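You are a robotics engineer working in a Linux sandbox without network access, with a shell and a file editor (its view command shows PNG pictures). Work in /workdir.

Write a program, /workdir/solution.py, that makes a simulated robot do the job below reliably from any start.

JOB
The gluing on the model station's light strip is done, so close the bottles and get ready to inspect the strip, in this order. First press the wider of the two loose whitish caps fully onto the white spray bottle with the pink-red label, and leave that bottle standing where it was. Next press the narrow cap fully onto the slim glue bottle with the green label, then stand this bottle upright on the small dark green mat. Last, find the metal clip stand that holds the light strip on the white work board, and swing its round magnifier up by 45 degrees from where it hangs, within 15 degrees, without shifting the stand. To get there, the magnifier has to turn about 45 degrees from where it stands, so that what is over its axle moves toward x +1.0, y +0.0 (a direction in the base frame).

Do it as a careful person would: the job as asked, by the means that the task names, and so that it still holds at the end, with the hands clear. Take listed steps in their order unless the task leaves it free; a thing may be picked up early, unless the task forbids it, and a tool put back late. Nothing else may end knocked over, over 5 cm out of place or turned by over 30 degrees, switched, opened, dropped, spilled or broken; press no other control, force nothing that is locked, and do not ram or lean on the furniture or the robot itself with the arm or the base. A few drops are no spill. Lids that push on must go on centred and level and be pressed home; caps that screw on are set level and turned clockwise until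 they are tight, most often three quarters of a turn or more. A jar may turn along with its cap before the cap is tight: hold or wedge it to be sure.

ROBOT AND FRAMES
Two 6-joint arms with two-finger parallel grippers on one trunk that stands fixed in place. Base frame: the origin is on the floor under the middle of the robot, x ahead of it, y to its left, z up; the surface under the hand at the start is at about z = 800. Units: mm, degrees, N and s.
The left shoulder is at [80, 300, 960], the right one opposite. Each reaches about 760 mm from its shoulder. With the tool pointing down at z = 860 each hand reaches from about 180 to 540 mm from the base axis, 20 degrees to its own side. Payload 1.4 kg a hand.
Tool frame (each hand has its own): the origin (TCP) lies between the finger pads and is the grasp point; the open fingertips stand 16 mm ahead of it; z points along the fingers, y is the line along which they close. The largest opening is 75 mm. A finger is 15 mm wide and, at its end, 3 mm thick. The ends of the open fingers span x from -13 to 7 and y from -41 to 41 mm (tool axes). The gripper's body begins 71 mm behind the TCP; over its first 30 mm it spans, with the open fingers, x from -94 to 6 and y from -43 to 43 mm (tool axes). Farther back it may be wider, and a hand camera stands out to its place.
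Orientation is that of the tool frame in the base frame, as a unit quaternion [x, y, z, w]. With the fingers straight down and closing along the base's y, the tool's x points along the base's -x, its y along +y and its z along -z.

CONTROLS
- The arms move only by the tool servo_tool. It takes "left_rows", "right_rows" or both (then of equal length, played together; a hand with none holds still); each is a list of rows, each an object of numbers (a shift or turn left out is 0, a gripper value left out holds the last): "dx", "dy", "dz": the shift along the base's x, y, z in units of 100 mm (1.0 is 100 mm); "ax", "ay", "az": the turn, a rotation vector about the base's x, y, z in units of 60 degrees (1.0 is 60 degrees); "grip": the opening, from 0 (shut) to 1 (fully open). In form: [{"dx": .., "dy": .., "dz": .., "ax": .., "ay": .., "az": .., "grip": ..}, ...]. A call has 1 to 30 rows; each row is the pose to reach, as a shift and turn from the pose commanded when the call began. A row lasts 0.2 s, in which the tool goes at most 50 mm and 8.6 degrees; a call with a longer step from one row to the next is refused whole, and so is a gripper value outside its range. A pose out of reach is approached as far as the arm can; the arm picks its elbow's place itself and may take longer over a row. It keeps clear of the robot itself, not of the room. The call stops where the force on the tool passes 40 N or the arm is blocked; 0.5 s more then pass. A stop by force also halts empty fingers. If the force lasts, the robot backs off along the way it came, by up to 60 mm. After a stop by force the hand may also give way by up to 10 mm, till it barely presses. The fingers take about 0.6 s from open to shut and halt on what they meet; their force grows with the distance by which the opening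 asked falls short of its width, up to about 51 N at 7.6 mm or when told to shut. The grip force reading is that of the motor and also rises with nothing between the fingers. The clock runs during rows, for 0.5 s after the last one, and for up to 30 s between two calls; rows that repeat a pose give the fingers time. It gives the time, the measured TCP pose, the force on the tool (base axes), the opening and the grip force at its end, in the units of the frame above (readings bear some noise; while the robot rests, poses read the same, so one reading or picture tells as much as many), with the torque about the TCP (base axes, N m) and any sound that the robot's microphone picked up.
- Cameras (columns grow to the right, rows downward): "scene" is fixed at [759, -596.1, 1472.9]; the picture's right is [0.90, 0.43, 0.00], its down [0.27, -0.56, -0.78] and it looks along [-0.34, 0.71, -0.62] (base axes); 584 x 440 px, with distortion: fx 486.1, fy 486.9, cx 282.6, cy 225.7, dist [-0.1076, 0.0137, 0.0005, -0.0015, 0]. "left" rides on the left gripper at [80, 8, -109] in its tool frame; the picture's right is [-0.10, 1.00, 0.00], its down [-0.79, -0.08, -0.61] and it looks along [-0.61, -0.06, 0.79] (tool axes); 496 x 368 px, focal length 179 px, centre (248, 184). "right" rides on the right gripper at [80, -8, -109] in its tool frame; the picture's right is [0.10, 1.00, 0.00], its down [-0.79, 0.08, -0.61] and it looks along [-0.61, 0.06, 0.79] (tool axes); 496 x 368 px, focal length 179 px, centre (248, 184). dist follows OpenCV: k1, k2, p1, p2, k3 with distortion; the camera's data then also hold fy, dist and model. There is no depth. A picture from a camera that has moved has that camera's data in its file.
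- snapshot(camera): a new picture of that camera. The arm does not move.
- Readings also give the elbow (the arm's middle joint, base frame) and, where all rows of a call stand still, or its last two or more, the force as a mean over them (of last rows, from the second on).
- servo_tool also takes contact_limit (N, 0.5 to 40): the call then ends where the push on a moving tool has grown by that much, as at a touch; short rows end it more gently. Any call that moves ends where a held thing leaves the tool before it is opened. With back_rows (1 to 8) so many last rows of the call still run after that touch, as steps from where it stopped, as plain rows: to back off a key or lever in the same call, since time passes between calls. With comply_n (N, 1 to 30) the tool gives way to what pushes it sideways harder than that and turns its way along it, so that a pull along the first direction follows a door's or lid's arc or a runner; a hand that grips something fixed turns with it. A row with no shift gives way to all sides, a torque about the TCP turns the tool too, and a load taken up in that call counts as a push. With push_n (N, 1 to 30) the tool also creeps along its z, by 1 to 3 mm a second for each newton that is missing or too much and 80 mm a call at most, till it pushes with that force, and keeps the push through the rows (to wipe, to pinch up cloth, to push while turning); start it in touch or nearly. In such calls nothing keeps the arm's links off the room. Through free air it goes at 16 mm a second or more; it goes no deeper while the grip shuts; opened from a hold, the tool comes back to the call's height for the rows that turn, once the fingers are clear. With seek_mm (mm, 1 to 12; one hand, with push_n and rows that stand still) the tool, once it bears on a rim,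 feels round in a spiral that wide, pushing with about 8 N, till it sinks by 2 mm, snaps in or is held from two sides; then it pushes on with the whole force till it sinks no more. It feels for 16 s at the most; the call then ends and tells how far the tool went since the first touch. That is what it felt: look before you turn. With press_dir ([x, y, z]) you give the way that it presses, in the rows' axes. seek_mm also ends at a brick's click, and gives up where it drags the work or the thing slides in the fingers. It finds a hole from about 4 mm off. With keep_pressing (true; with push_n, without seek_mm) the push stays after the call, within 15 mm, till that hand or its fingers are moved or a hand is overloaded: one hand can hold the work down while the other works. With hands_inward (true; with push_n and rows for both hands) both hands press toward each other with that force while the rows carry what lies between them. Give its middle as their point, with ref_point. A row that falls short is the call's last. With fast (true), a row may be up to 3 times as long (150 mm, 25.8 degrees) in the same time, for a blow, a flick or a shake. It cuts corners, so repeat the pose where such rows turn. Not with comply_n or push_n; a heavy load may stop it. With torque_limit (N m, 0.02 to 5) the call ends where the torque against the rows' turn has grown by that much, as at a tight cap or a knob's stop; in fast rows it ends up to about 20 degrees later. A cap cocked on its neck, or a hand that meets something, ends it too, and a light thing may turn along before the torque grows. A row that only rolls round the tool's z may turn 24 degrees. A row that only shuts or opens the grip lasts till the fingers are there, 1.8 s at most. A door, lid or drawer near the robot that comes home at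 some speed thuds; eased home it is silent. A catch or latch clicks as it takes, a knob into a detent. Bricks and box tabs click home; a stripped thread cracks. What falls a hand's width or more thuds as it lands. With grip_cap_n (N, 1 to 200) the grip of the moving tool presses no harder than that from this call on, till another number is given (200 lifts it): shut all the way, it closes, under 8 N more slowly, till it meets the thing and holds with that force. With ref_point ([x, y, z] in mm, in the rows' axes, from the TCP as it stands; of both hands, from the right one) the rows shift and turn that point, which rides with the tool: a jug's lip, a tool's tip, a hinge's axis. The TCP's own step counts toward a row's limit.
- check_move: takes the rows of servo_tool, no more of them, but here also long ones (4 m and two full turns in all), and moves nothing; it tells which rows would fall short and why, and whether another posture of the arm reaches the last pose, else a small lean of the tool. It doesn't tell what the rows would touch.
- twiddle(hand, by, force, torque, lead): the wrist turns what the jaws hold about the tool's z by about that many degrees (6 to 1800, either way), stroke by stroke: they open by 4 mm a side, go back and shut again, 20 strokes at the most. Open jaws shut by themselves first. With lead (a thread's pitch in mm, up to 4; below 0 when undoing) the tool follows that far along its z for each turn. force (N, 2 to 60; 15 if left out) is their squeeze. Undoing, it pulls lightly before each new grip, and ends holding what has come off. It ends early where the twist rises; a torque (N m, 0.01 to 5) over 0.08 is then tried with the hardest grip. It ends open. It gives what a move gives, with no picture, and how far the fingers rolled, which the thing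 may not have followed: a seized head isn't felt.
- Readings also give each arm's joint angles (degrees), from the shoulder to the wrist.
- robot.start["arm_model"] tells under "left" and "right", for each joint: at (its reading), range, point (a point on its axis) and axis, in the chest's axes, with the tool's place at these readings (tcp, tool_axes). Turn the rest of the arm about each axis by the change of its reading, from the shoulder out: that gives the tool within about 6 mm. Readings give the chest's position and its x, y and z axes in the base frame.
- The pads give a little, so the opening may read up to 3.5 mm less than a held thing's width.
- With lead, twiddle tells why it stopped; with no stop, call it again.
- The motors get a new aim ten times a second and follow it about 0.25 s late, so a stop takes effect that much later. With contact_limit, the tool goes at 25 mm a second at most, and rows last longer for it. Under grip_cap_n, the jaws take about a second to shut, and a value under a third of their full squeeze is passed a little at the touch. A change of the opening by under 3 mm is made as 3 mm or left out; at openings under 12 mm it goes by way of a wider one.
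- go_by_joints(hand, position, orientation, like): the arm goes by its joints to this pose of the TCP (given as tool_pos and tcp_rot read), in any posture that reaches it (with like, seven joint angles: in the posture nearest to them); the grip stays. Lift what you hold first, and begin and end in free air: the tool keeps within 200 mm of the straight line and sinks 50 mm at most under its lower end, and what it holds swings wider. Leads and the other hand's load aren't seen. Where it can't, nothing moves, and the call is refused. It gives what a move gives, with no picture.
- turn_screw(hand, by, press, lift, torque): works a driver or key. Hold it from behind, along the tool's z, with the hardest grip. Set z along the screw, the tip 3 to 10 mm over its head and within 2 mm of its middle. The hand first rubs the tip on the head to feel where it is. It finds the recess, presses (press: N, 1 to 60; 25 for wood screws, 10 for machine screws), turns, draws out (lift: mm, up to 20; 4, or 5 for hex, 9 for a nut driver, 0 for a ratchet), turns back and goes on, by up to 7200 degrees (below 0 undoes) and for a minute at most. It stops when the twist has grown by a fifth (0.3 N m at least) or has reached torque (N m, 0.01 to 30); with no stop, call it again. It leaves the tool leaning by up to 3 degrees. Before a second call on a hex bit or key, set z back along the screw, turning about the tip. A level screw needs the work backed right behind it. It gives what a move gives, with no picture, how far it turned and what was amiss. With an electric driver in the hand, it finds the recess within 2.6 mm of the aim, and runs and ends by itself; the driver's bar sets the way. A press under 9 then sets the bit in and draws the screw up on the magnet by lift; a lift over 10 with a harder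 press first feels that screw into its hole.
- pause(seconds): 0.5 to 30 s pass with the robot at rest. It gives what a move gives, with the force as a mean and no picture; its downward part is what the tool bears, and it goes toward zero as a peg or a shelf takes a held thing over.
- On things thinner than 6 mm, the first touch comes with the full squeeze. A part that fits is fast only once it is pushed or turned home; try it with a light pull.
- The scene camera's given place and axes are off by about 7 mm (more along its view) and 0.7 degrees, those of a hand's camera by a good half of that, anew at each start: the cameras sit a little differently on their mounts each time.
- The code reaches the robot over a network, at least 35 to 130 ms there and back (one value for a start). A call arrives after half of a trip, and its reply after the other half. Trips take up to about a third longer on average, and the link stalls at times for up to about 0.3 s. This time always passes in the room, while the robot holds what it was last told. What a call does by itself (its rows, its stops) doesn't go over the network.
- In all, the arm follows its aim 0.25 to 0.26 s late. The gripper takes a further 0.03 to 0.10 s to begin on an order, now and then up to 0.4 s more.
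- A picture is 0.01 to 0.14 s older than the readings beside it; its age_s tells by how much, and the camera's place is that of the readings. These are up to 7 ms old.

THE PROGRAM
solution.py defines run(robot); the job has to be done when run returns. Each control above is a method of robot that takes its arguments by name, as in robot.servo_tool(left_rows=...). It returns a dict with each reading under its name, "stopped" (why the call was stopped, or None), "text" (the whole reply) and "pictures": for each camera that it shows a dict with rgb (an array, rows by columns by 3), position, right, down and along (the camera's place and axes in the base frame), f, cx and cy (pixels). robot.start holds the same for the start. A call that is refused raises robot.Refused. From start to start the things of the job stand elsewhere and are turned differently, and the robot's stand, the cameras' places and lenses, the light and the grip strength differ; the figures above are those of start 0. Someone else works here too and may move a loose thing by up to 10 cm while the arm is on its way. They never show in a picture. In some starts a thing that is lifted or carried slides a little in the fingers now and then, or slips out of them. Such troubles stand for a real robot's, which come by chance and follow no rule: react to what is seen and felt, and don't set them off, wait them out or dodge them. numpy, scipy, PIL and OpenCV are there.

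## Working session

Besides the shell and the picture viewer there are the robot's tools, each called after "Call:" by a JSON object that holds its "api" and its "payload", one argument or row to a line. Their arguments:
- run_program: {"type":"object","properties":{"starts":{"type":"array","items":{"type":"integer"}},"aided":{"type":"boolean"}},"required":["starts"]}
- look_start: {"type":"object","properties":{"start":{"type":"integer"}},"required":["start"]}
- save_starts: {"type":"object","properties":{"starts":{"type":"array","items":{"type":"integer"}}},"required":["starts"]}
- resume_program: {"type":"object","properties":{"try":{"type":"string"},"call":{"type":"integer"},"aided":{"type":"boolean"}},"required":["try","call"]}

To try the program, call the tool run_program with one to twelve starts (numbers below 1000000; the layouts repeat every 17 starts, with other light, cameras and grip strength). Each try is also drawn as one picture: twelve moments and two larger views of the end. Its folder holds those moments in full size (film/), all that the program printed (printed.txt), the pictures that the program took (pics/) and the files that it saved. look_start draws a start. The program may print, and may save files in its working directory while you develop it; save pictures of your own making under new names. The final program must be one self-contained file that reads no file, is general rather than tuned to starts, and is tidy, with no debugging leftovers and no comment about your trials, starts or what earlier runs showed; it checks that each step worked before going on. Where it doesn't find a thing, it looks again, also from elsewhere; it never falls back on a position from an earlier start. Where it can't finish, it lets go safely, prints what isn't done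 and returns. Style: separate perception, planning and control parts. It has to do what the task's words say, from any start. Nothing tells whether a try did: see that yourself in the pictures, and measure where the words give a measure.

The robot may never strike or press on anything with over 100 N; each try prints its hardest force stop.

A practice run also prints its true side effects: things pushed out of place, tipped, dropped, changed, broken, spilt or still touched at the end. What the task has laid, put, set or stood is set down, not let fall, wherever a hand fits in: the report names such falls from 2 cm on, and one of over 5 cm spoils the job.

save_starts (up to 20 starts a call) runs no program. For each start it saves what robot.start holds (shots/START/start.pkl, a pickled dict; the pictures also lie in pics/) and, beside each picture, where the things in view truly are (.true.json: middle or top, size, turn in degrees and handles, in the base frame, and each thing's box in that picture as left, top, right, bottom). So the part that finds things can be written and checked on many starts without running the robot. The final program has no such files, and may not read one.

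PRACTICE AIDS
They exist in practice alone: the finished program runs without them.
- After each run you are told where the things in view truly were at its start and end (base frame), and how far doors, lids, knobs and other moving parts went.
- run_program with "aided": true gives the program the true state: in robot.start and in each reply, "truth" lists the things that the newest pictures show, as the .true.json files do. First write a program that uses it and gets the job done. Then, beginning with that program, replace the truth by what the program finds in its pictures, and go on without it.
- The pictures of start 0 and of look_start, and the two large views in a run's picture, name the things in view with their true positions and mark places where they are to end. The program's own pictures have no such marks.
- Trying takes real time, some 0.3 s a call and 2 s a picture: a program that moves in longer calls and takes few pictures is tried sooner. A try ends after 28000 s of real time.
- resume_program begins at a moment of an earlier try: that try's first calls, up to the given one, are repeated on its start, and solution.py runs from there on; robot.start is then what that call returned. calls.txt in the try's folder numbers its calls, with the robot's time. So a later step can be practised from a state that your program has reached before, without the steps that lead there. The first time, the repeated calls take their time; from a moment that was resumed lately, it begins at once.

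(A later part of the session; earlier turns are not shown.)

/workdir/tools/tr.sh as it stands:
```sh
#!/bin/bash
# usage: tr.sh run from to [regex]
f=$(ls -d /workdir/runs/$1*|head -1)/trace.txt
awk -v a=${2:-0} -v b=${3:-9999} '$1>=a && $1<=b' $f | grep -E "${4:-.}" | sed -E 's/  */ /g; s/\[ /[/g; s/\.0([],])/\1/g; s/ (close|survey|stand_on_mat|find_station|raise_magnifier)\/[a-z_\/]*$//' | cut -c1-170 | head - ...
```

Call:
{"api": "run_program", "payload": {
  "starts": [19,20,23,24,26,27,29,30,31,32,33,35],
  "aided": true
}}

```text
start 19: the program ran to its end; ended at 266 s after 203 calls; force stops 0; side effects: none; picture: runs/023_start19/film.png
truly, at the start (base frame, mm): glue activator bottle middle [342.0, -36.0, 852.0], turned -69.0 degrees; instant glue bottle middle [426.0, 149.0, 847.0], turned 145.0 degrees; small craft mat middle [554.0, -122.0, 803.0], turned -90.0 degrees; magnifier middle [569.0, 35.0, 856.0], turned to -0.2 degrees (shut -5.0, open 95.0); spray cap middle [400.0, -210.0, 814.0], turned -90.0 degrees; glue cap middle [390.0, 130.0, 811.0], turned -90.0 degrees; notched model roof middle [570.0, 300.0, 810.0], turned -84.0 degrees; model entrance steps middle [530.0, 460.0, 806.0], turned -86.0 degrees; green circuit board middle [625.0, 402.0, 801.0], turned -98.0 degrees; pliers handle middle [644.0, -214.0, 828.0], turned to 34.0 degrees (shut 0.0, open 50.0); activator spray button middle [342.0, -36.0, 915.0], slid to -0.0 (shut 0.0, open 5.0); spare clamp pin middle [629.0, 119.0, 851.0], turned to -0.0 degrees (shut -50.0, open 50.0); long-nose pliers middle [682.0, -221.0, 828.0], turned 63.0 degrees; spare-clamp wing nut middle [639.0, 119.0, 863.0], turned to -0.0 degrees (shut -180.0, open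 90.0); yellow strip lead middle [665.0, -151.0, 881.0]; blue strip lead middle [654.0, -88.0, 846.0]
truly, at the end (base frame, mm): glue activator bottle middle [343.0, -35.0, 852.0], turned -72.0 degrees; instant glue bottle middle [557.0, -122.0, 851.0], turned 115.0 degrees; small craft mat middle [554.0, -122.0, 803.0], turned -90.0 degrees; magnifier middle [571.0, 30.0, 905.0], turned to 39.0 degrees (shut -5.0, open 95.0); notched model roof middle [570.0, 300.0, 810.0], turned -84.0 degrees; spray cap middle [343.0, -35.0, 912.0], turned -69.0 degrees; glue cap middle [557.0, -122.0, 892.0], turned -170.0 degrees; model wall panel middle [410.0, -750.0, 801.0], turned -90.0 degrees; pliers handle middle [644.0, -214.0, 828.0], turned to 34.0 degrees (shut 0.0, open 50.0); spare clamp pin middle [626.0, 118.0, 851.0], turned to -0.0 degrees (shut -50.0, open 50.0); long-nose pliers middle [682.0, -221.0, 828.0], turned 63.0 degrees; spare-clamp wing nut middle [636.0, 118.0, 863.0], turned to -0.0 degrees (shut -180.0, open 90.0)
truly, parts that move: magnifier turns from -5 (shut) to 95 (open) degrees: -0.2 at the start, -0.3 to 39 on the way, 39 at the end; pliers handle turns from 0 (shut) to 50 (open) degrees: 34 at the start, 34 to 34 on the way, 34 at the end; activator spray button slides from 0 (shut) to 5 (open) mm: -0 at the start, -0 to -0 on the way, -0 at the end; spare clamp pin turns from -50 (shut) to 50 (open) degrees: -0 at the start, -0 to -0 on the way, -0 at the end; spare-clamp wing nut turns from -180 (shut) to 90 (open) degrees: -0 at the start, -0 to -0 on the way, -0 at the end; clip arm turns from -60 (shut) to 60 (open) degrees: -0 at the start, -0.1 to -0 on the way, -0.1 at the end; clip wing nut turns from -180 (shut) to 90 (open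) degrees: 0 at the start, 0 to 0 on the way, 0 at the end; magnifier wing nut turns from -180 (shut) to 90 (open) degrees: 0 at the start, 0 to 0 on the way, 0 at the end
202 All done.

start 20: the program ran to its end; ended at 297 s after 175 calls; force stops 0; side effects: glue is still touched; picture: runs/023_start20/film.png
truly, at the start (base frame, mm): glue activator bottle middle [384.0, -147.0, 852.0], turned -154.0 degrees; instant glue bottle middle [574.0, 111.0, 847.0], turned 36.0 degrees; small craft mat middle [654.0, -122.0, 803.0], turned -90.0 degrees; magnifier middle [669.0, 35.0, 856.0], turned to -0.2 degrees (shut -5.0, open 95.0); spray cap middle [500.0, -210.0, 814.0], turned -90.0 degrees; activator spray button middle [384.0, -147.0, 915.0], slid to -0.0 (shut 0.0, open 5.0); glue cap middle [490.0, 130.0, 811.0], turned -90.0 degrees; notched model roof middle [670.0, 300.0, 810.0], turned -84.0 degrees; pliers handle middle [744.0, -214.0, 828.0], turned to 34.0 degrees (shut 0.0, open 50.0); spare clamp pin middle [729.0, 119.0, 851.0], turned to -0.0 degrees (shut -50.0, open 50.0); spare-clamp wing nut middle [739.0, 119.0, 863.0], turned to -0.0 degrees (shut -180.0, open 90.0); long-nose pliers middle [782.0, -221.0, 828.0], turned 63.0 degrees; yellow strip lead middle [765.0, -151.0, 881.0]; blue strip lead middle [754.0, -88.0, 846.0]; solder reel middle [801.0, 391.0, 815.0], turned -70.0 degrees; magnifier wing nut middle [725.0, 31.0, 886.0], turned to 0.0 degrees (shut -180.0, open 90.0)
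truly, at the end (base frame, mm): glue activator bottle middle [384.0, -147.0, 852.0], turned -155.0 degrees; instant glue bottle middle [576.0, 113.0, 848.0], turned 38.0 degrees; small craft mat middle [654.0, -122.0, 803.0], turned -90.0 degrees; magnifier middle [669.0, 35.0, 856.0], turned to -0.2 degrees (shut -5.0, open 95.0); glue cap middle [576.0, 113.0, 888.0], turned -85.0 degrees; spare clamp pin middle [729.0, 119.0, 851.0], turned to -0.0 degrees (shut -50.0, open 50.0); spare-clamp wing nut middle [739.0, 119.0, 863.0], turned to -0.0 degrees (shut -180.0, open 90.0); magnifier wing nut middle [725.0, 31.0, 886.0], turned to 0.0 degrees (shut -180.0, open 90.0); helping-hands stand middle [750.0, 36.0, 851.0], turned -91.0 degrees; stand cross bar middle [750.0, 47.0, 876.0], turned to -0.0 degrees (shut -60.0, open 60.0); bar wing nut middle [763.0, 54.0, 879.0], turned to -0.0 degrees (shut -180.0, open 90.0); notched model roof middle [670.0, 300.0, 810.0], turned -84.0 degrees; clip wing nut middle [747.0, -13.0, 895.0], turned to 0.0 degrees (shut -180.0, open 90.0); clip arm middle [764.0, -24.0, 921.0], turned to -0.0 degrees (shut -60.0, open 60.0); crocodile clip middle [774.0, -26.0, 927.0], turned to -0.1 degrees (shut 0.0, open 26.0); wired light strip middle [776.0, -32.0, 947.0], turned -97.0 degrees
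truly, parts that move: magnifier turns from -5 (shut) to 95 (open) degrees: -0.2 at the start, -0.2 to -0.2 on the way, -0.2 at the end; activator spray button slides from 0 (shut) to 5 (open) mm: -0 at the start, -0 to -0 on the way, -0 at the end; pliers handle turns from 0 (shut) to 50 (open) degrees: 34 at the start, 34 to 34 on the way, 34 at the end; spare clamp pin turns from -50 (shut) to 50 (open) degrees: -0 at the start, -0 to -0 on the way, -0 at the end; spare-clamp wing nut turns from -180 (shut) to 90 (open) degrees: -0 at the start, -0 to -0 on the way, -0 at the end; magnifier wing nut turns from -180 (shut) to 90 (open) degrees: 0 at the start, 0 to 0 on the way, 0 at the end; stand cross bar turns from -60 (shut) to 60 (open) degrees: -0 at the start, -0 to -0 on the way, -0 at the end; clip wing nut turns from -180 (shut) to 90 (open) degrees: 0 at the start, 0 to 0 on the way, 0 at the end
122 While trying to stand the glue bottle on the mat: the jaws do not get round the glue bottle.
145 While trying to stand the glue bottle on the mat: a pose is out of the right arm's reach.
175 While trying to stand the glue bottle on the mat: a pose is out of the right arm's reach.
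175 While trying to stand the glue bottle on the mat: the right hand has no clear way.
175 Not done: stand the glue bottle on the mat; swing the magnifier up
175 While trying to clear the hands: the right hand has no clear way.
175 While trying to clear the hands: the right hand has no clear way.
175 While trying to clear the hands: the right hand has no clear way.
175 While trying to clear the hands: the right hand has no clear way.

start 23: the program ran to its end; ended at 310 s after 182 calls; force stops 0; side effects: none; picture: runs/023_start23/film.png
truly, at the start (base frame, mm): glue activator bottle middle [380.0, -148.0, 852.0], turned -65.0 degrees; instant glue bottle middle [519.0, 170.0, 847.0], turned -138.0 degrees; small craft mat middle [604.0, -122.0, 803.0], turned -90.0 degrees; magnifier middle [619.0, 35.0, 856.0], turned to -0.2 degrees (shut -5.0, open 95.0); spray cap middle [450.0, -210.0, 814.0], turned -90.0 degrees; activator spray button middle [380.0, -148.0, 915.0], slid to -0.0 (shut 0.0, open 5.0); glue cap middle [440.0, 130.0, 811.0], turned -90.0 degrees; notched model roof middle [620.0, 300.0, 810.0], turned -84.0 degrees; model entrance steps middle [580.0, 460.0, 806.0], turned -86.0 degrees; pliers handle middle [694.0, -214.0, 828.0], turned to 34.0 degrees (shut 0.0, open 50.0); spare clamp pin middle [679.0, 119.0, 851.0], turned to -0.0 degrees (shut -50.0, open 50.0); long-nose pliers middle [732.0, -221.0, 828.0], turned 63.0 degrees; spare-clamp wing nut middle [689.0, 119.0, 863.0], turned to -0.0 degrees (shut -180.0, open 90.0); yellow strip lead middle [715.0, -151.0, 881.0]; blue strip lead middle [704.0, -88.0, 846.0]; magnifier wing nut middle [675.0, 31.0, 886.0], turned to 0.0 degrees (shut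 -180.0, open 90.0)
truly, at the end (base frame, mm): glue activator bottle middle [380.0, -148.0, 852.0], turned -65.0 degrees; instant glue bottle middle [519.0, 170.0, 847.0], turned -138.0 degrees; small craft mat middle [604.0, -122.0, 803.0], turned -90.0 degrees; magnifier middle [619.0, 35.0, 856.0], turned to -0.2 degrees (shut -5.0, open 95.0); spray cap middle [380.0, -148.0, 912.0], turned -100.0 degrees; glue cap middle [519.0, 170.0, 888.0], turned -80.0 degrees; model entrance steps middle [580.0, 460.0, 806.0], turned -86.0 degrees; notched model roof middle [620.0, 300.0, 810.0], turned -84.0 degrees; green circuit board middle [675.0, 402.0, 801.0], turned -98.0 degrees; model wall panel middle [460.0, -750.0, 801.0], turned -90.0 degrees
truly, parts that move: magnifier turns from -5 (shut) to 95 (open) degrees: -0.2 at the start, -0.2 to -0.2 on the way, -0.2 at the end; activator spray button slides from 0 (shut) to 5 (open) mm: -0 at the start, -0 to -0 on the way, -0 at the end; pliers handle turns from 0 (shut) to 50 (open) degrees: 34 at the start, 34 to 34 on the way, 34 at the end; spare clamp pin turns from -50 (shut) to 50 (open) degrees: -0 at the start, -0 to -0 on the way, -0 at the end; spare-clamp wing nut turns from -180 (shut) to 90 (open) degrees: -0 at the start, -0 to -0 on the way, -0 at the end; magnifier wing nut turns from -180 (shut) to 90 (open) degrees: 0 at the start, 0 to 0 on the way, 0 at the end; clip wing nut turns from -180 (shut) to 90 (open) degrees: 0 at the start, 0 to 0 on the way, 0 at the end; clip arm turns from -60 (shut) to 60 (open) degrees: -0 at the start, -0 to -0 on the way, -0 at the end
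127 While trying to stand the glue bottle on the mat: a pose is out of the right arm's reach.
146 While trying to stand the glue bottle on the mat: a pose is out of the right arm's reach.
165 While trying to stand the glue bottle on the mat: a pose is out of the right arm's reach.
181 While trying to stand the glue bottle on the mat: the right hand cannot carry the glue bottle.
181 Not done: stand the glue bottle on the mat; swing the magnifier up

start 24: the program ran to its end; ended at 281 s after 200 calls; force stops 0; side effects: none; picture: runs/023_start24/film.png
truly, at the start (base frame, mm): glue activator bottle middle [506.0, 77.0, 852.0], turned 122.0 degrees; instant glue bottle middle [443.0, 177.0, 847.0], turned -102.0 degrees; small craft mat middle [654.0, -22.0, 803.0], turned -90.0 degrees; magnifier middle [669.0, 135.0, 856.0], turned to -0.2 degrees (shut -5.0, open 95.0); glue cap middle [490.0, 230.0, 811.0], turned -90.0 degrees; spray cap middle [500.0, -110.0, 814.0], turned -90.0 degrees; activator spray button middle [506.0, 77.0, 915.0], slid to -0.0 (shut 0.0, open 5.0); notched model roof middle [670.0, 400.0, 810.0], turned -84.0 degrees; spare clamp pin middle [729.0, 219.0, 851.0], turned to -0.0 degrees (shut -50.0, open 50.0); spare-clamp wing nut middle [739.0, 219.0, 863.0], turned to -0.0 degrees (shut -180.0, open 90.0); model entrance steps middle [630.0, 560.0, 806.0], turned -86.0 degrees; magnifier wing nut middle [725.0, 131.0, 886.0], turned to 0.0 degrees (shut -180.0, open 90.0); model wall panel middle [510.0, -650.0, 801.0], turned -90.0 degrees; stand cross bar middle [750.0, 147.0, 876.0], turned to -0.0 degrees (shut -60.0, open 60.0); helping-hands stand middle [750.0, 136.0, 851.0], turned -91.0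 degrees; bar wing nut middle [763.0, 154.0, 879.0], turned to -0.0 degrees (shut -180.0, open 90.0)
truly, at the end (base frame, mm): glue activator bottle middle [505.0, 78.0, 852.0], turned 123.0 degrees; instant glue bottle middle [683.0, -105.0, 851.0], turned -136.0 degrees; small craft mat middle [654.0, -22.0, 803.0], turned -90.0 degrees; magnifier middle [677.0, 125.0, 906.0], turned to 40.5 degrees (shut -5.0, open 95.0); model wall panel middle [510.0, -650.0, 801.0], turned -90.0 degrees; sponge middle [390.0, -730.0, 816.0]; spray cap middle [505.0, 78.0, 912.0], turned -93.0 degrees
truly, parts that move: magnifier turns from -5 (shut) to 95 (open) degrees: -0.2 at the start, -0.2 to 40.5 on the way, 40.5 at the end; activator spray button slides from 0 (shut) to 5 (open) mm: -0 at the start, -0 to -0 on the way, -0 at the end; spare clamp pin turns from -50 (shut) to 50 (open) degrees: -0 at the start, -0 to -0 on the way, -0 at the end; spare-clamp wing nut turns from -180 (shut) to 90 (open) degrees: -0 at the start, -0 to -0 on the way, 0 at the end; magnifier wing nut turns from -180 (shut) to 90 (open) degrees: 0 at the start, 0 to 0 on the way, 0 at the end; stand cross bar turns from -60 (shut) to 60 (open) degrees: -0 at the start, -0.2 to -0 on the way, -0.2 at the end; bar wing nut turns from -180 (shut) to 90 (open) degrees: -0 at the start, -0 to -0 on the way, -0 at the end; pliers handle turns from 0 (shut) to 50 (open) degrees: 34 at the start, 34 to 34 on the way, 34 at the end
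199 All done.

start 26: the program ran to its end; ended at 303 s after 187 calls; force stops 0; side effects: none; picture: runs/023_start26/film.png
truly, at the start (base frame, mm): glue activator bottle middle [370.0, -41.0, 852.0], turned 45.0 degrees; instant glue bottle middle [396.0, 194.0, 847.0], turned 10.0 degrees; small craft mat middle [604.0, -72.0, 803.0], turned -90.0 degrees; magnifier middle [619.0, 85.0, 856.0], turned to -0.2 degrees (shut -5.0, open 95.0); glue cap middle [440.0, 180.0, 811.0], turned -90.0 degrees; spray cap middle [450.0, -160.0, 814.0], turned -90.0 degrees; notched model roof middle [620.0, 350.0, 810.0], turned -84.0 degrees; activator spray button middle [370.0, -41.0, 915.0], slid to -0.0 (shut 0.0, open 5.0); model entrance steps middle [580.0, 510.0, 806.0], turned -86.0 degrees; spare clamp pin middle [679.0, 169.0, 851.0], turned to -0.0 degrees (shut -50.0, open 50.0); spare-clamp wing nut middle [689.0, 169.0, 863.0], turned to -0.0 degrees (shut -180.0, open 90.0); green circuit board middle [675.0, 452.0, 801.0], turned -98.0 degrees; pliers handle middle [694.0, -164.0, 828.0], turned to 34.0 degrees (shut 0.0, open 50.0); magnifier wing nut middle [675.0, 81.0, 886.0], turned to 0.0 degrees (shut -180.0, open 90.0); long-nose pliers middle [732.0, -171.0, 828.0], turned 63.0 degrees; stand cross bar middle [700.0, 97.0, 876.0], turned to -0.0 degrees (shut -60.0, open 60.0)
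truly, at the end (base frame, mm): glue activator bottle middle [371.0, -40.0, 852.0], turned 46.0 degrees; instant glue bottle middle [614.0, -145.0, 851.0], turned -30.0 degrees; small craft mat middle [604.0, -72.0, 803.0], turned -90.0 degrees; magnifier middle [620.0, 81.0, 907.0], turned to 41.2 degrees (shut -5.0, open 95.0); model entrance steps middle [580.0, 510.0, 806.0], turned -86.0 degrees; notched model roof middle [620.0, 350.0, 810.0], turned -84.0 degrees; spray cap middle [371.0, -40.0, 912.0], turned -75.0 degrees; model wall panel middle [460.0, -700.0, 801.0], turned -90.0 degrees; glue cap middle [614.0, -145.0, 892.0], turned -169.0 degrees; green circuit board middle [675.0, 452.0, 801.0], turned -98.0 degrees; sponge middle [340.0, -780.0, 816.0]
truly, parts that move: magnifier turns from -5 (shut) to 95 (open) degrees: -0.2 at the start, -0.2 to 41.2 on the way, 41.2 at the end; activator spray button slides from 0 (shut) to 5 (open) mm: -0 at the start, -0 to -0 on the way, -0 at the end; spare clamp pin turns from -50 (shut) to 50 (open) degrees: -0 at the start, -0 to -0 on the way, -0 at the end; spare-clamp wing nut turns from -180 (shut) to 90 (open) degrees: -0 at the start, -0 to -0 on the way, 0 at the end; pliers handle turns from 0 (shut) to 50 (open) degrees: 34 at the start, 34 to 34 on the way, 34 at the end; magnifier wing nut turns from -180 (shut) to 90 (open) degrees: 0 at the start, 0 to 0 on the way, 0 at the end; stand cross bar turns from -60 (shut) to 60 (open) degrees: -0 at the start, -0.1 to -0 on the way, -0.1 at the end; clip wing nut turns from -180 (shut) to 90 (open) degrees: 0 at the start, 0 to 0 on the way, 0 at the end
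62 While trying to cap the glue bottle: the narrow cap is not where it was seen.
76 While trying to cap the glue bottle: the narrow cap is not where it was seen.
186 All done.

start 27: the program ran to its end; ended at 477 s after 370 calls; force stops 0; side effects: none; picture: runs/023_start27/film.png
truly, at the start (base frame, mm): glue activator bottle middle [416.0, 60.0, 852.0], turned 5.0 degrees; instant glue bottle middle [344.0, 225.0, 847.0], turned -177.0 degrees; small craft mat middle [554.0, -72.0, 803.0], turned -90.0 degrees; magnifier middle [569.0, 85.0, 856.0], turned to -0.2 degrees (shut -5.0, open 95.0); glue cap middle [390.0, 180.0, 811.0], turned -90.0 degrees; spray cap middle [400.0, -160.0, 814.0], turned -90.0 degrees; notched model roof middle [570.0, 350.0, 810.0], turned -84.0 degrees; activator spray button middle [416.0, 60.0, 915.0], slid to -0.0 (shut 0.0, open 5.0); model entrance steps middle [530.0, 510.0, 806.0], turned -86.0 degrees; green circuit board middle [625.0, 452.0, 801.0], turned -98.0 degrees; pliers handle middle [644.0, -164.0, 828.0], turned to 34.0 degrees (shut 0.0, open 50.0); long-nose pliers middle [682.0, -171.0, 828.0], turned 63.0 degrees; magnifier wing nut middle [625.0, 81.0, 886.0], turned to 0.0 degrees (shut -180.0, open 90.0); stand cross bar middle [650.0, 97.0, 876.0], turned to -0.0 degrees (shut -60.0, open 60.0); helping-hands stand middle [650.0, 86.0, 851.0], turned -91.0 degrees; yellow strip lead middle [665.0, -101.0, 881.0]
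truly, at the end (base frame, mm): glue activator bottle middle [418.0, 62.0, 852.0], turned 5.0 degrees; instant glue bottle middle [344.0, 225.0, 847.0], turned -177.0 degrees; small craft mat middle [554.0, -72.0, 803.0], turned -90.0 degrees; magnifier middle [569.0, 85.0, 856.0], turned to -0.2 degrees (shut -5.0, open 95.0); glue cap middle [390.0, 180.0, 811.0], turned -90.0 degrees; model entrance steps middle [530.0, 510.0, 806.0], turned -86.0 degrees; spray cap middle [412.0, -152.0, 814.0], turned -90.0 degrees; notched model roof middle [570.0, 350.0, 810.0], turned -84.0 degrees; activator spray button middle [418.0, 62.0, 915.0], slid to -0.0 (shut 0.0, open 5.0); green circuit board middle [625.0, 452.0, 801.0], turned -98.0 degrees; model wall panel middle [410.0, -700.0, 801.0], turned -90.0 degrees; soldering iron middle [702.0, 535.0, 842.0], turned -90.0 degrees; sponge middle [290.0, -780.0, 816.0]; solder reel middle [701.0, 441.0, 815.0], turned -70.0 degrees; pliers handle middle [644.0, -164.0, 828.0], turned to 34.0 degrees (shut 0.0, open 50.0)
truly, parts that move: magnifier turns from -5 (shut) to 95 (open) degrees: -0.2 at the start, -0.2 to -0.2 on the way, -0.2 at the end; activator spray button slides from 0 (shut) to 5 (open) mm: -0 at the start, -0 to -0 on the way, -0 at the end; pliers handle turns from 0 (shut) to 50 (open) degrees: 34 at the start, 34 to 34 on the way, 34 at the end; magnifier wing nut turns from -180 (shut) to 90 (open) degrees: 0 at the start, 0 to 0 on the way, 0 at the end; stand cross bar turns from -60 (shut) to 60 (open) degrees: -0 at the start, -0 to -0 on the way, -0 at the end; clip wing nut turns from -180 (shut) to 90 (open) degrees: 0 at the start, 0 to 0 on the way, 0 at the end; clip arm turns from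 -60 (shut) to 60 (open) degrees: -0 at the start, -0 to -0 on the way, -0 at the end; crocodile clip turns from 0 (shut) to 26 (open) degrees: -0.1 at the start, -0.1 to -0.1 on the way, -0.1 at the end
87 While trying to cap the spray bottle: the wide cap does not go down on its bottle.
181 While trying to cap the spray bottle: the wide cap does not go down on its bottle.
271 While trying to cap the spray bottle: the wide cap does not go down on its bottle.
357 While trying to cap the spray bottle: the wide cap does not go down on its bottle.
357 Not done: cap the spray bottle; cap the glue bottle; stand the glue bottle on the mat; swing the magnifier up

start 29: the program ran to its end; ended at 221 s after 161 calls; force stops 0; side effects: none; picture: runs/023_start29/film.png
truly, at the start (base frame, mm): glue activator bottle middle [452.0, -108.0, 852.0], turned -90.0 degrees; instant glue bottle middle [328.0, 183.0, 847.0], turned -126.0 degrees; small craft mat middle [554.0, -22.0, 803.0], turned -90.0 degrees; magnifier middle [569.0, 135.0, 856.0], turned to -0.2 degrees (shut -5.0, open 95.0); glue cap middle [390.0, 230.0, 811.0], turned -90.0 degrees; spray cap middle [400.0, -110.0, 814.0], turned -90.0 degrees; activator spray button middle [452.0, -108.0, 915.0], slid to -0.0 (shut 0.0, open 5.0); notched model roof middle [570.0, 400.0, 810.0], turned -84.0 degrees; spare-clamp wing nut middle [639.0, 219.0, 863.0], turned to -0.0 degrees (shut -180.0, open 90.0); magnifier wing nut middle [625.0, 131.0, 886.0], turned to 0.0 degrees (shut -180.0, open 90.0); stand cross bar middle [650.0, 147.0, 876.0], turned to -0.0 degrees (shut -60.0, open 60.0); helping-hands stand middle [650.0, 136.0, 851.0], turned -91.0 degrees; model entrance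 steps middle [530.0, 560.0, 806.0], turned -86.0 degrees; green circuit board middle [625.0, 502.0, 801.0], turned -98.0 degrees; pliers handle middle [644.0, -114.0, 828.0], turned to 34.0 degrees (shut 0.0, open 50.0); clip wing nut middle [647.0, 87.0, 895.0], turned to 0.0 degrees (shut -180.0, open 90.0)
truly, at the end (base frame, mm): glue activator bottle middle [452.0, -108.0, 852.0], turned -90.0 degrees; instant glue bottle middle [560.0, -28.0, 851.0], turned -136.0 degrees; small craft mat middle [554.0, -22.0, 803.0], turned -90.0 degrees; magnifier middle [575.0, 133.0, 912.0], turned to 44.9 degrees (shut -5.0, open 95.0); notched model roof middle [570.0, 400.0, 810.0], turned -84.0 degrees; model entrance steps middle [530.0, 560.0, 806.0], turned -86.0 degrees; spray cap middle [452.0, -108.0, 912.0], turned -71.0 degrees; model wall panel middle [410.0, -650.0, 801.0], turned -90.0 degrees; green circuit board middle [625.0, 502.0, 801.0], turned -98.0 degrees; sponge middle [290.0, -730.0, 816.0]; spare clamp pin middle [632.0, 218.0, 851.0], turned to -0.0 degrees (shut -50.0, open 50.0); spare-clamp wing nut middle [643.0, 218.0, 863.0], turned to -0.0 degrees (shut -180.0, open 90.0); top bench cabinet drawer middle [460.0, -600.0, 671.0], slid to 0.0 (shut 0.0, open 455.0); soldering iron middle [702.0, 585.0, 842.0], turned -90.0 degrees; solder reel middle [701.0, 491.0, 815.0], turned -70.0 degrees; wire spool middle [609.0, -629.0, 815.0], turned 60.0 degrees
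truly, parts that move: magnifier turns from -5 (shut) to 95 (open) degrees: -0.2 at the start, -0.2 to 44.9 on the way, 44.9 at the end; activator spray button slides from 0 (shut) to 5 (open) mm: -0 at the start, -0 to -0 on the way, -0 at the end; spare-clamp wing nut turns from -180 (shut) to 90 (open) degrees: -0 at the start, -0 to -0 on the way, -0 at the end; magnifier wing nut turns from -180 (shut) to 90 (open) degrees: 0 at the start, 0 to 0 on the way, 0 at the end; stand cross bar turns from -60 (shut) to 60 (open) degrees: -0 at the start, -0.1 to -0 on the way, -0.1 at the end; pliers handle turns from 0 (shut) to 50 (open) degrees: 34 at the start, 34 to 34 on the way, 34 at the end; clip wing nut turns from -180 (shut) to 90 (open) degrees: 0 at the start, 0 to 0 on the way, 0 at the end; clip arm turns from -60 (shut) to 60 (open) degrees: -0 at the start, -0.1 to -0 on the way, -0.1 at the end
160 All done.

start 30: the program ran to its end; ended at 224 s after 158 calls; force stops 0; side effects: none; picture: runs/023_start30/film.png
truly, at the start (base frame, mm): glue activator bottle middle [392.0, 65.0, 852.0], turned 84.0 degrees; instant glue bottle middle [451.0, 268.0, 847.0], turned -167.0 degrees; small craft mat middle [604.0, -22.0, 803.0], turned -90.0 degrees; magnifier middle [619.0, 135.0, 856.0], turned to -0.2 degrees (shut -5.0, open 95.0); glue cap middle [440.0, 230.0, 811.0], turned -90.0 degrees; spray cap middle [450.0, -110.0, 814.0], turned -90.0 degrees; activator spray button middle [392.0, 65.0, 915.0], slid to -0.0 (shut 0.0, open 5.0); notched model roof middle [620.0, 400.0, 810.0], turned -84.0 degrees; spare-clamp wing nut middle [689.0, 219.0, 863.0], turned to -0.0 degrees (shut -180.0, open 90.0);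 magnifier wing nut middle [675.0, 131.0, 886.0], turned to 0.0 degrees (shut -180.0, open 90.0); model entrance steps middle [580.0, 560.0, 806.0], turned -86.0 degrees; stand cross bar middle [700.0, 147.0, 876.0], turned to -0.0 degrees (shut -60.0, open 60.0); helping-hands stand middle [700.0, 136.0, 851.0], turned -91.0 degrees; green circuit board middle [675.0, 502.0, 801.0], turned -98.0 degrees; pliers handle middle [694.0, -114.0, 828.0], turned to 34.0 degrees (shut 0.0, open 50.0); model wall panel middle [460.0, -650.0, 801.0], turned -90.0 degrees
truly, at the end (base frame, mm): glue activator bottle middle [392.0, 65.0, 852.0], turned 84.0 degrees; instant glue bottle middle [610.0, -38.0, 851.0], turned 165.0 degrees; small craft mat middle [604.0, -22.0, 803.0], turned -90.0 degrees; magnifier middle [622.0, 132.0, 911.0], turned to 44.7 degrees (shut -5.0, open 95.0); model wall panel middle [460.0, -650.0, 801.0], turned -90.0 degrees; spray cap middle [392.0, 65.0, 912.0], turned -67.0 degrees; notched model roof middle [620.0, 400.0, 810.0], turned -84.0 degrees; model entrance steps middle [580.0, 560.0, 806.0], turned -86.0 degrees; sponge middle [340.0, -730.0, 816.0]; green circuit board middle [675.0, 502.0, 801.0], turned -98.0 degrees; top bench cabinet drawer middle [510.0, -600.0, 671.0], slid to 0.0 (shut 0.0, open 455.0); spare clamp pin middle [677.0, 218.0, 851.0], turned to -0.0 degrees (shut -50.0, open 50.0); spare-clamp wing nut middle [688.0, 218.0, 863.0], turned to -0.0 degrees (shut -180.0, open 90.0)
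truly, parts that move: magnifier turns from -5 (shut) to 95 (open) degrees: -0.2 at the start, -0.2 to 44.7 on the way, 44.7 at the end; activator spray button slides from 0 (shut) to 5 (open) mm: -0 at the start, -0 to -0 on the way, -0 at the end; spare-clamp wing nut turns from -180 (shut) to 90 (open) degrees: -0 at the start, -0 to -0 on the way, -0 at the end; magnifier wing nut turns from -180 (shut) to 90 (open) degrees: 0 at the start, 0 to 0 on the way, 0 at the end; stand cross bar turns from -60 (shut) to 60 (open) degrees: -0 at the start, -0.1 to -0 on the way, -0.1 at the end; pliers handle turns from 0 (shut) to 50 (open) degrees: 34 at the start, 34 to 34 on the way, 34 at the end; clip wing nut turns from -180 (shut) to 90 (open) degrees: 0 at the start, 0 to 0 on the way, 0 at the end; clip arm turns from -60 (shut) to 60 (open) degrees: -0 at the start, -0.1 to -0 on the way, -0.1 at the end
157 All done.

start 31: the program ran to its end; ended at 235 s after 159 calls; force stops 0; side effects: none; picture: runs/023_start31/film.png
truly, at the start (base frame, mm): glue activator bottle middle [481.0, -115.0, 852.0], turned -121.0 degrees; instant glue bottle middle [396.0, 95.0, 847.0], turned 147.0 degrees; small craft mat middle [604.0, -122.0, 803.0], turned -90.0 degrees; magnifier middle [619.0, 35.0, 856.0], turned to -0.2 degrees (shut -5.0, open 95.0); spray cap middle [450.0, -210.0, 814.0], turned -90.0 degrees; glue cap middle [440.0, 130.0, 811.0], turned -90.0 degrees; activator spray button middle [481.0, -115.0, 915.0], slid to -0.0 (shut 0.0, open 5.0); notched model roof middle [620.0, 300.0, 810.0], turned -84.0 degrees; model entrance steps middle [580.0, 460.0, 806.0], turned -86.0 degrees; green circuit board middle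 [675.0, 402.0, 801.0], turned -98.0 degrees; pliers handle middle [694.0, -214.0, 828.0], turned to 34.0 degrees (shut 0.0, open 50.0); spare-clamp wing nut middle [689.0, 119.0, 863.0], turned to -0.0 degrees (shut -180.0, open 90.0); long-nose pliers middle [732.0, -221.0, 828.0], turned 63.0 degrees; yellow strip lead middle [715.0, -151.0, 881.0]; solder reel middle [751.0, 391.0, 815.0], turned -70.0 degrees; blue strip lead middle [704.0, -88.0, 846.0]
truly, at the end (base frame, mm): glue activator bottle middle [481.0, -115.0, 852.0], turned -121.0 degrees; instant glue bottle middle [610.0, -146.0, 851.0], turned 115.0 degrees; small craft mat middle [604.0, -122.0, 803.0], turned -90.0 degrees; magnifier middle [626.0, 31.0, 909.0], turned to 43.1 degrees (shut -5.0, open 95.0); model entrance steps middle [580.0, 460.0, 806.0], turned -86.0 degrees; spray cap middle [481.0, -115.0, 912.0], turned -87.0 degrees; notched model roof middle [620.0, 300.0, 810.0], turned -84.0 degrees; green circuit board middle [675.0, 402.0, 801.0], turned -98.0 degrees; glue cap middle [610.0, -146.0, 892.0], turned -107.0 degrees; model wall panel middle [460.0, -750.0, 801.0], turned -90.0 degrees
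truly, parts that move: magnifier turns from -5 (shut) to 95 (open) degrees: -0.2 at the start, -0.2 to 43.3 on the way, 43.1 at the end; activator spray button slides from 0 (shut) to 5 (open) mm: -0 at the start, -0 to -0 on the way, -0 at the end; pliers handle turns from 0 (shut) to 50 (open) degrees: 34 at the start, 34 to 34 on the way, 34 at the end; spare-clamp wing nut turns from -180 (shut) to 90 (open) degrees: -0 at the start, -0 to -0 on the way, 0 at the end; clip wing nut turns from -180 (shut) to 90 (open) degrees: 0 at the start, 0 to 0 on the way, 0 at the end; clip arm turns from -60 (shut) to 60 (open) degrees: -0 at the start, -0.1 to -0 on the way, -0.1 at the end; magnifier wing nut turns from -180 (shut) to 90 (open) degrees: 0 at the start, 0 to 0 on the way, 0 at the end; stand cross bar turns from -60 (shut) to 60 (open) degrees: -0 at the start, -0.2 to -0 on the way, -0.2 at the end
158 All done.

start 32: the program ran to its end; ended at 280 s after 178 calls; force stops 0; side effects: none; picture: runs/023_start32/film.png
truly, at the start (base frame, mm): glue activator bottle middle [403.0, -72.0, 852.0], turned 143.0 degrees; instant glue bottle middle [483.0, 129.0, 847.0], turned -21.0 degrees; small craft mat middle [654.0, -72.0, 803.0], turned -90.0 degrees; magnifier middle [669.0, 85.0, 856.0], turned to -0.2 degrees (shut -5.0, open 95.0); glue cap middle [490.0, 180.0, 811.0], turned -90.0 degrees; spray cap middle [500.0, -160.0, 814.0], turned -90.0 degrees; activator spray button middle [403.0, -72.0, 915.0], slid to -0.0 (shut 0.0, open 5.0); notched model roof middle [670.0, 350.0, 810.0], turned -84.0 degrees; model entrance steps middle [630.0, 510.0, 806.0], turned -86.0 degrees; spare clamp pin middle [729.0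, 169.0, 851.0], turned to -0.0 degrees (shut -50.0, open 50.0); spare-clamp wing nut middle [739.0, 169.0, 863.0], turned to -0.0 degrees (shut -180.0, open 90.0); pliers handle middle [744.0, -164.0, 828.0], turned to 34.0 degrees (shut 0.0, open 50.0); magnifier wing nut middle [725.0, 81.0, 886.0], turned to 0.0 degrees (shut -180.0, open 90.0); long-nose pliers middle [782.0, -171.0, 828.0], turned 63.0 degrees; stand cross bar middle [750.0, 97.0, 876.0], turned to -0.0 degrees (shut -60.0, open 60.0); helping-hands stand middle [750.0, 86.0, 851.0], turned -91.0 degrees
truly, at the end (base frame, mm): glue activator bottle middle [403.0, -72.0, 852.0], turned 142.0 degrees; instant glue bottle middle [660.0, -76.0, 851.0], turned -47.0 degrees; small craft mat middle [654.0, -72.0, 803.0], turned -90.0 degrees; magnifier middle [675.0, 84.0, 910.0], turned to 43.8 degrees (shut -5.0, open 95.0); spray cap middle [403.0, -72.0, 912.0], turned -74.0 degrees; model wall panel middle [510.0, -700.0, 801.0], turned -90.0 degrees; sponge middle [390.0, -780.0, 816.0]
truly, parts that move: magnifier turns from -5 (shut) to 95 (open) degrees: -0.2 at the start, -0.2 to 43.8 on the way, 43.8 at the end; activator spray button slides from 0 (shut) to 5 (open) mm: -0 at the start, -0 to -0 on the way, -0 at the end; spare clamp pin turns from -50 (shut) to 50 (open) degrees: -0 at the start, -0 to -0 on the way, -0 at the end; spare-clamp wing nut turns from -180 (shut) to 90 (open) degrees: -0 at the start, -0 to -0 on the way, 0 at the end; pliers handle turns from 0 (shut) to 50 (open) degrees: 34 at the start, 34 to 34 on the way, 34 at the end; magnifier wing nut turns from -180 (shut) to 90 (open) degrees: 0 at the start, 0 to 0 on the way, 0 at the end; stand cross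 bar turns from -60 (shut) to 60 (open) degrees: -0 at the start, -0.3 to -0 on the way, -0.3 at the end; bar wing nut turns from -180 (shut) to 90 (open) degrees: -0 at the start, -0 to -0 on the way, -0 at the end
177 All done.

start 33: the program ran to its end; ended at 322 s after 165 calls; force stops 0; side effects: none; picture: runs/023_start33/film.png
truly, at the start (base frame, mm): glue activator bottle middle [477.0, -102.0, 852.0], turned 152.0 degrees; instant glue bottle middle [527.0, 192.0, 847.0], turned 13.0 degrees; small craft mat middle [654.0, -122.0, 803.0], turned -90.0 degrees; magnifier middle [669.0, 35.0, 856.0], turned to -0.2 degrees (shut -5.0, open 95.0); spray cap middle [500.0, -210.0, 814.0], turned -90.0 degrees; glue cap middle [490.0, 130.0, 811.0], turned -90.0 degrees; activator spray button middle [477.0, -102.0, 915.0], slid to -0.0 (shut 0.0, open 5.0); notched model roof middle [670.0, 300.0, 810.0], turned -84.0 degrees; model entrance steps middle [630.0, 460.0, 806.0], turned -86.0 degrees; green circuit board middle [725.0, 402.0, 801.0], turned -98.0 degrees; pliers handle middle [744.0, -214.0, 828.0], turned to 34.0 degrees (shut 0.0, open 50.0); spare-clamp wing nut middle [739.0, 119.0, 863.0], turned to -0.0 degrees (shut -180.0, open 90.0); long-nose pliers middle [782.0, -221.0, 828.0], turned 63.0 degrees; yellow strip lead middle [765.0, -151.0, 881.0]; blue strip lead middle [754.0, -88.0, 846.0]; solder reel middle [801.0, 391.0, 815.0], turned -70.0 degrees
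truly, at the end (base frame, mm): glue activator bottle middle [477.0, -101.0, 852.0], turned 151.0 degrees; instant glue bottle middle [526.0, 192.0, 847.0], turned 13.0 degrees; small craft mat middle [654.0, -122.0, 803.0], turned -90.0 degrees; magnifier middle [669.0, 35.0, 856.0], turned to -0.2 degrees (shut -5.0, open 95.0); glue cap middle [526.0, 192.0, 888.0], turned -76.0 degrees; spray cap middle [477.0, -101.0, 912.0], turned -79.0 degrees; model entrance steps middle [630.0, 460.0, 806.0], turned -86.0 degrees; notched model roof middle [670.0, 300.0, 810.0], turned -84.0 degrees
truly, parts that move: magnifier turns from -5 (shut) to 95 (open) degrees: -0.2 at the start, -0.2 to -0.2 on the way, -0.2 at the end; activator spray button slides from 0 (shut) to 5 (open) mm: -0 at the start, -0 to -0 on the way, -0 at the end; pliers handle turns from 0 (shut) to 50 (open) degrees: 34 at the start, 34 to 34 on the way, 34 at the end; spare-clamp wing nut turns from -180 (shut) to 90 (open) degrees: -0 at the start, -0 to -0 on the way, -0 at the end; magnifier wing nut turns from -180 (shut) to 90 (open) degrees: 0 at the start, 0 to 0 on the way, 0 at the end; stand cross bar turns from -60 (shut) to 60 (open) degrees: -0 at the start, -0 to -0 on the way, -0 at the end; clip arm turns from -60 (shut) to 60 (open) degrees: -0 at the start, -0 to -0 on the way, -0 at the end; spare clamp pin turns from -50 (shut) to 50 (open) degrees: -0 at the start, -0 to -0 on the way, -0 at the end
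117 While trying to stand the glue bottle on the mat: the right hand cannot carry the glue bottle.
131 While trying to stand the glue bottle on the mat: the right hand cannot carry the glue bottle.
145 While trying to stand the glue bottle on the mat: the right hand cannot carry the glue bottle.
164 While trying to stand the glue bottle on the mat: a pose is out of the right arm's reach.
164 Not done: stand the glue bottle on the mat; swing the magnifier up

start 35: the program ran to its end; ended at 238 s after 176 calls; force stops 0; side effects: none; picture: runs/023_start35/film.png
truly, at the start (base frame, mm): glue activator bottle middle [381.0, -11.0, 852.0], turned -163.0 degrees; instant glue bottle middle [495.0, 239.0, 847.0], turned -89.0 degrees; small craft mat middle [604.0, -22.0, 803.0], turned -90.0 degrees; magnifier middle [619.0, 135.0, 856.0], turned to -0.2 degrees (shut -5.0, open 95.0); glue cap middle [440.0, 230.0, 811.0], turned -90.0 degrees; spray cap middle [450.0, -110.0, 814.0], turned -90.0 degrees; notched model roof middle [620.0, 400.0, 810.0], turned -84.0 degrees; activator spray button middle [381.0, -11.0, 915.0], slid to -0.0 (shut 0.0, open 5.0); magnifier wing nut middle [675.0, 131.0, 886.0], turned to 0.0 degrees (shut -180.0, open 90.0); model entrance steps middle [580.0, 560.0, 806.0], turned -86.0 degrees; stand cross bar middle [700.0, 147.0, 876.0], turned to -0.0 degrees (shut -60.0, open 60.0); helping-hands stand middle [700.0, 136.0, 851.0], turned -91.0 degrees; pliers handle middle [694.0, -114.0, 828.0], turned to 34.0 degrees (shut 0.0, open 50.0); green circuit board middle [675.0, 502.0, 801.0], turned -98.0 degrees; model wall panel middle [460.0, -650.0, 801.0], turned -90.0 degrees; clip wing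 nut middle [697.0, 87.0, 895.0], turned to 0.0 degrees (shut -180.0, open 90.0)
truly, at the end (base frame, mm): glue activator bottle middle [381.0, -11.0, 852.0], turned -163.0 degrees; instant glue bottle middle [614.0, -23.0, 851.0], turned -105.0 degrees; small craft mat middle [604.0, -22.0, 803.0], turned -90.0 degrees; magnifier middle [628.0, 130.0, 908.0], turned to 41.5 degrees (shut -5.0, open 95.0); model wall panel middle [460.0, -650.0, 801.0], turned -90.0 degrees; notched model roof middle [620.0, 400.0, 810.0], turned -84.0 degrees; model entrance steps middle [580.0, 560.0, 806.0], turned -86.0 degrees; sponge middle [340.0, -730.0, 816.0]; spray cap middle [381.0, -11.0, 912.0], turned -68.0 degrees; green circuit board middle [675.0, 502.0, 801.0], turned -98.0 degrees; top bench cabinet drawer middle [510.0, -600.0, 671.0], slid to 0.0 (shut 0.0, open 455.0); spare clamp pin middle [685.0, 216.0, 851.0], turned to -0.0 degrees (shut -50.0, open 50.0); wire spool middle [659.0, -629.0, 815.0], turned 60.0 degrees; spare-clamp wing nut middle [696.0, 216.0, 863.0], turned to 0.0 degrees (shut -180.0, open 90.0)
truly, parts that move: magnifier turns from -5 (shut) to 95 (open) degrees: -0.2 at the start, -0.2 to 41.5 on the way, 41.5 at the end; activator spray button slides from 0 (shut) to 5 (open) mm: -0 at the start, -0 to -0 on the way, -0 at the end; magnifier wing nut turns from -180 (shut) to 90 (open) degrees: 0 at the start, 0 to 0 on the way, 0 at the end; stand cross bar turns from -60 (shut) to 60 (open) degrees: -0 at the start, -0.2 to -0 on the way, -0.2 at the end; pliers handle turns from 0 (shut) to 50 (open) degrees: 34 at the start, 34 to 34 on the way, 34 at the end; clip wing nut turns from -180 (shut) to 90 (open) degrees: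 0 at the start, 0 to 0 on the way, 0 at the end; clip arm turns from -60 (shut) to 60 (open) degrees: -0 at the start, -0.1 to -0 on the way, -0.1 at the end; crocodile clip turns from 0 (shut) to 26 (open) degrees: -0.1 at the start, -0.1 to -0.1 on the way, -0.1 at the end
175 All done.
```

```bash
cd /workdir; for s in 20 23 33; do echo == $s; n=$(grep -n 'plan carry' runs/023_start$s/trace.txt | head -1 | cut -d: -f2 | cut -d' ' -f1); bash tools/tr.sh 023_start$s $n $((n+24)) 'plan|go|slide|mat|PRINT|shut|fit glue' 28; done
```

```text
== 20
101 fit glue bottle [587.1 123.2 798.2] err [13.1 12.2 -1.8] moved [0.5 0. -0.3] tilt 0.4 q 0.80 seen 1.00 d 169
101 plan carry right 50
102 go left [310. 400. 1000.] yaw 20 pitch 20 miss [-0.7 -0.4 -0.3] rows 17 t 153.10
103 go right [602.4 -127.2 965. ] yaw 18 pitch 35 miss [-0.4 -0.1 1.6] rows 17 t 157.10
104 mat (array([658. , -137.3, 804. ]), array([4. , -15.3, 2. ]), 0.0)
105 go right [517. 66.9 965. ] yaw 39 pitch 40 miss [-0.3 -0.4 0.3] rows 10 t 160.00
106 fit glue bottle [577.8 112.2 795.8] err [3.8 1.2 -4.2] moved [1.4 1.2 -4.2] tilt 5.5 q 0.58 seen 1.00 d 241
108 go right [574.2 111.4 874.2] yaw 39 pitch 50 miss [-2.3 0.7 2.5] rows 7 t 164.10
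109 fit glue bottle [584.7 115.7 796.2] err [10.7 4.7 -3.8] moved [0.8 0.1 0. ] tilt 0.0 q 0.50 seen 0.39 d 150
110 slide right miss [-0. 0.2 1. ]
111 fit glue bottle [591.3 118.6 796.3] err [17.3 7.6 -3.7] moved [1.9 1.3 0.1] tilt 0.0 q 0.39 seen 0.44 d 147
112 slide right miss [-0.3 0.7 1.9]
113 fit glue bottle [587.8 117.4 796.3] err [13.8 6.4 -3.7] moved [-0.4 2. 0. ] tilt 0.0 q 0.39 seen 0.44 d 137
114 slide right miss [-0.8 -1.3 -8.2]
115 fit glue bottle [595.9 124.4 796.4] err [21.9 13.4 -3.6] moved [0.9 2.1 0. ] tilt 0.0 q 0.39 seen 0.46 d 152
116 slide right miss [0.4 1.4 2.3]
117 fit glue bottle [587.2 118.5 796.4] err [13.2 7.5 -3.6] moved [-0. 1.3 0. ] tilt 0.1 q 0.38 seen 0.46 d 129
118 slide right miss [-1.5 -1.3 -7.2]
119 fit glue bottle [593.9 123.7 796.4] err [19.9 12.7 -3.6] moved [1.1 1.2 0. ] tilt 0.0 q 0.37 seen 0.45 d 150
120 slide right miss [1.3 -0.3 4.2]
121 fit glue bottle [588.4 119.3 796.4] err [14.4 8.3 -3.6] moved [0.8 2.7 0. ] tilt 0.0 q 0.40 seen 0.46 d 133
122 slide right miss [-2. -1.2 -8. ]
122 PRINT While trying to stand the glue bottle on the mat: the jaws do not get round the glue bottle.
123 go right [310. -400. 1000.] yaw -20 pitch 20 miss [0.6 -1.7 -1.9] rows 24 t 188.70
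== 23
117 fit glue bottle [513.4 176.3 797.3] err [-5.6 6.3 -2.7] moved [-0.9 -0.9 0.8] tilt 0.6 q 0.74 seen 1.00 d 170
117 plan carry right 45
118 go left [310. 400. 1000.] yaw 20 pitch 20 miss [0.1 -1.1 1.5] rows 14 t 166.70
119 go right [562.4 -137.4 965. ] yaw 18 pitch 30 miss [-1.5 -0.2 -0.8] rows 16 t 170.60
120 mat (array([610., -130., 804.]), array([6., -8., 2.]), 0.0)
121 go right [451.3 111.1 965. ] yaw 46 pitch 35 miss [-1.1 0.8 1.5] rows 12 t 173.90
122 fit glue bottle [526.9 171.6 796.1] err [7.9 1.6 -3.9] moved [2.4 3.2 -3.9] tilt 4.0 q 0.68 seen 1.00 d 267
124 go right [523.6 170.1 874.3] yaw 45 pitch 45 miss [-2.4 -2.6 2. ] rows 7 t 177.30
125 fit glue bottle [534.6 169.5 796.3] err [15.6 -0.5 -3.7] moved [0.5 -0.1 0. ] tilt 0.0 q 0.60 seen 0.37 d 151
126 slide right miss [0.4 0.5 0.1]
127 fit glue bottle [538.1 174.5 796.4] err [19.1 4.5 -3.6] moved [1. 0.2 0. ] tilt 0.0 q 0.42 seen 0.42 d 146
127 PRINT While trying to stand the glue bottle on the mat: a pose is out of the right arm's reach.
128 go right [310. -400. 1000.] yaw -20 pitch 20 miss [0.3 -1.7 -1. ] rows 25 t 185.50
131 go left [450. 230. 990.] yaw -45 pitch 30 miss [-2.2 1.5 -1.9] rows 12 t 190.00
132 fit glue bottle [503.6 183.8 797.4] err [-15.4 13.8 -2.6] moved [2.1 -4.1 -2.6] tilt 2.5 q 0.74 seen 1.00 d 258
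134 go right [450. -230. 990.] yaw 45 pitch 30 miss [-0.8 -0.1 -1.2] rows 12 t 196.10
135 fit glue bottle [516.3 196.4 787.9] err [-2.7 26.4 -12.1] moved [7.4 28.5 -12.1] tilt 2.2 q 0.58 seen 0.74 d 532
136 go left [310. 400. 1000.] yaw 20 pitch 20 miss [-0.6 -1.3 0.6] rows 13 t 201.20
137 go right [310. -400. 1000.] yaw -20 pitch 20 miss [-1. 0.5 -1.6] rows 13 t 204.40
137 plan carry right 45
138 go right [562.2 -144.8 965. ] yaw 17 pitch 30 miss [-1.4 -1.2 0.6] rows 15 t 215.20
139 mat (array([606., -142., 804.]), array([2., -20., 2.]), 0.0)
140 go right [476.1 138.8 965. ] yaw 47 pitch 40 miss [-1.4 -0.8 0.3] rows 13 t 218.80
141 fit glue bottle [527.8 169.1 794.5] err [8.8 -0.9 -5.5] moved [1.7 1.8 -5.5] tilt 4.7 q 0.62 seen 1.00 d 223
== 33
112 fit glue bottle [515.5 195.5 799.6] err [-10.5 3.5 -0.4] moved [-1. -1.2 1.1] tilt 0.1 q 0.77 seen 1.00 d 162
112 plan carry right 50
113 go left [310. 400. 1000.] yaw 20 pitch 20 miss [0.2 -0.4 1.1] rows 13 t 179.40
114 go right [607.9 -143.7 965. ] yaw 16 pitch 35 miss [0.5 0.3 1.3] rows 17 t 183.60
115 mat (array([634. , -182.6, 804. ]), array([-20. , -60.6, 2. ]), -57.00000000000001)
116 go right [454.6 129.3 965. ] yaw 47 pitch 35 miss [-1.2 1.3 1.2] rows 14 t 187.40
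117 fit glue bottle [532. 201.1 796.4] err [6. 9.1 -3.6] moved [0.6 2.4 -3.6] tilt 3.9 q 0.66 seen 1.00 d 277
117 PRINT While trying to stand the glue bottle on the mat: the right hand cannot carry the glue bottle.
118 go right [310. -400. 1000.] yaw -20 pitch 20 miss [-0.4 -0.3 -1.7] rows 22 t 192.90
121 go left [450. 230. 990.] yaw -45 pitch 30 miss [-1.4 -0.5 -0.1] rows 12 t 197.80
122 fit glue bottle [511.8 196. 799. ] err [-14.2 4. -1. ] moved [0.4 -1.1 -1. ] tilt 1.0 q 0.85 seen 1.00 d 244
124 go right [450. -230. 990.] yaw 45 pitch 30 miss [-0. 0.4 -1.4] rows 12 t 204.10
125 fit glue bottle [524.3 233.7 784.4] err [-1.7 41.7 -15.6] moved [11.6 36.8 -15.6] tilt 1.1 q 0.68 seen 0.65 d 563
126 go left [310. 400. 1000.] yaw 20 pitch 20 miss [-0.9 -0.3 -0.7] rows 13 t 209.30
127 go right [310. -400. 1000.] yaw -20 pitch 20 miss [-0.9 -0.1 0.5] rows 13 t 212.70
127 plan carry right 50
128 go right [585. -192.6 965. ] yaw 12 pitch 30 miss [-0.9 0.1 0.7] rows 15 t 227.20
129 mat None
130 go right [455.8 122.3 965. ] yaw 47 pitch 35 miss [-1. 0.2 2.1] rows 15 t 231.20
131 fit glue bottle [532.4 198.4 797.3] err [6.4 6.4 -2.7] moved [0.7 2.4 -2.7] tilt 3.0 q 0.67 seen 1.00 d 280
131 PRINT While trying to stand the glue bottle on the mat: the right hand cannot carry the glue bottle.
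132 go right [310. -400. 1000.] yaw -20 pitch 20 miss [-0. -0. -1.7] rows 22 t 236.60
135 go left [290. 140. 990.] yaw -30 pitch 10 miss [-1.1 -1. -0.5] rows 12 t 241.00
136 fit glue bottle [523.5 193.7 793.8] err [-2.5 1.7 -6.2] moved [7.5 -0.3 -6.2] tilt 2.0 q 0.64 seen 1.00 d 346
```

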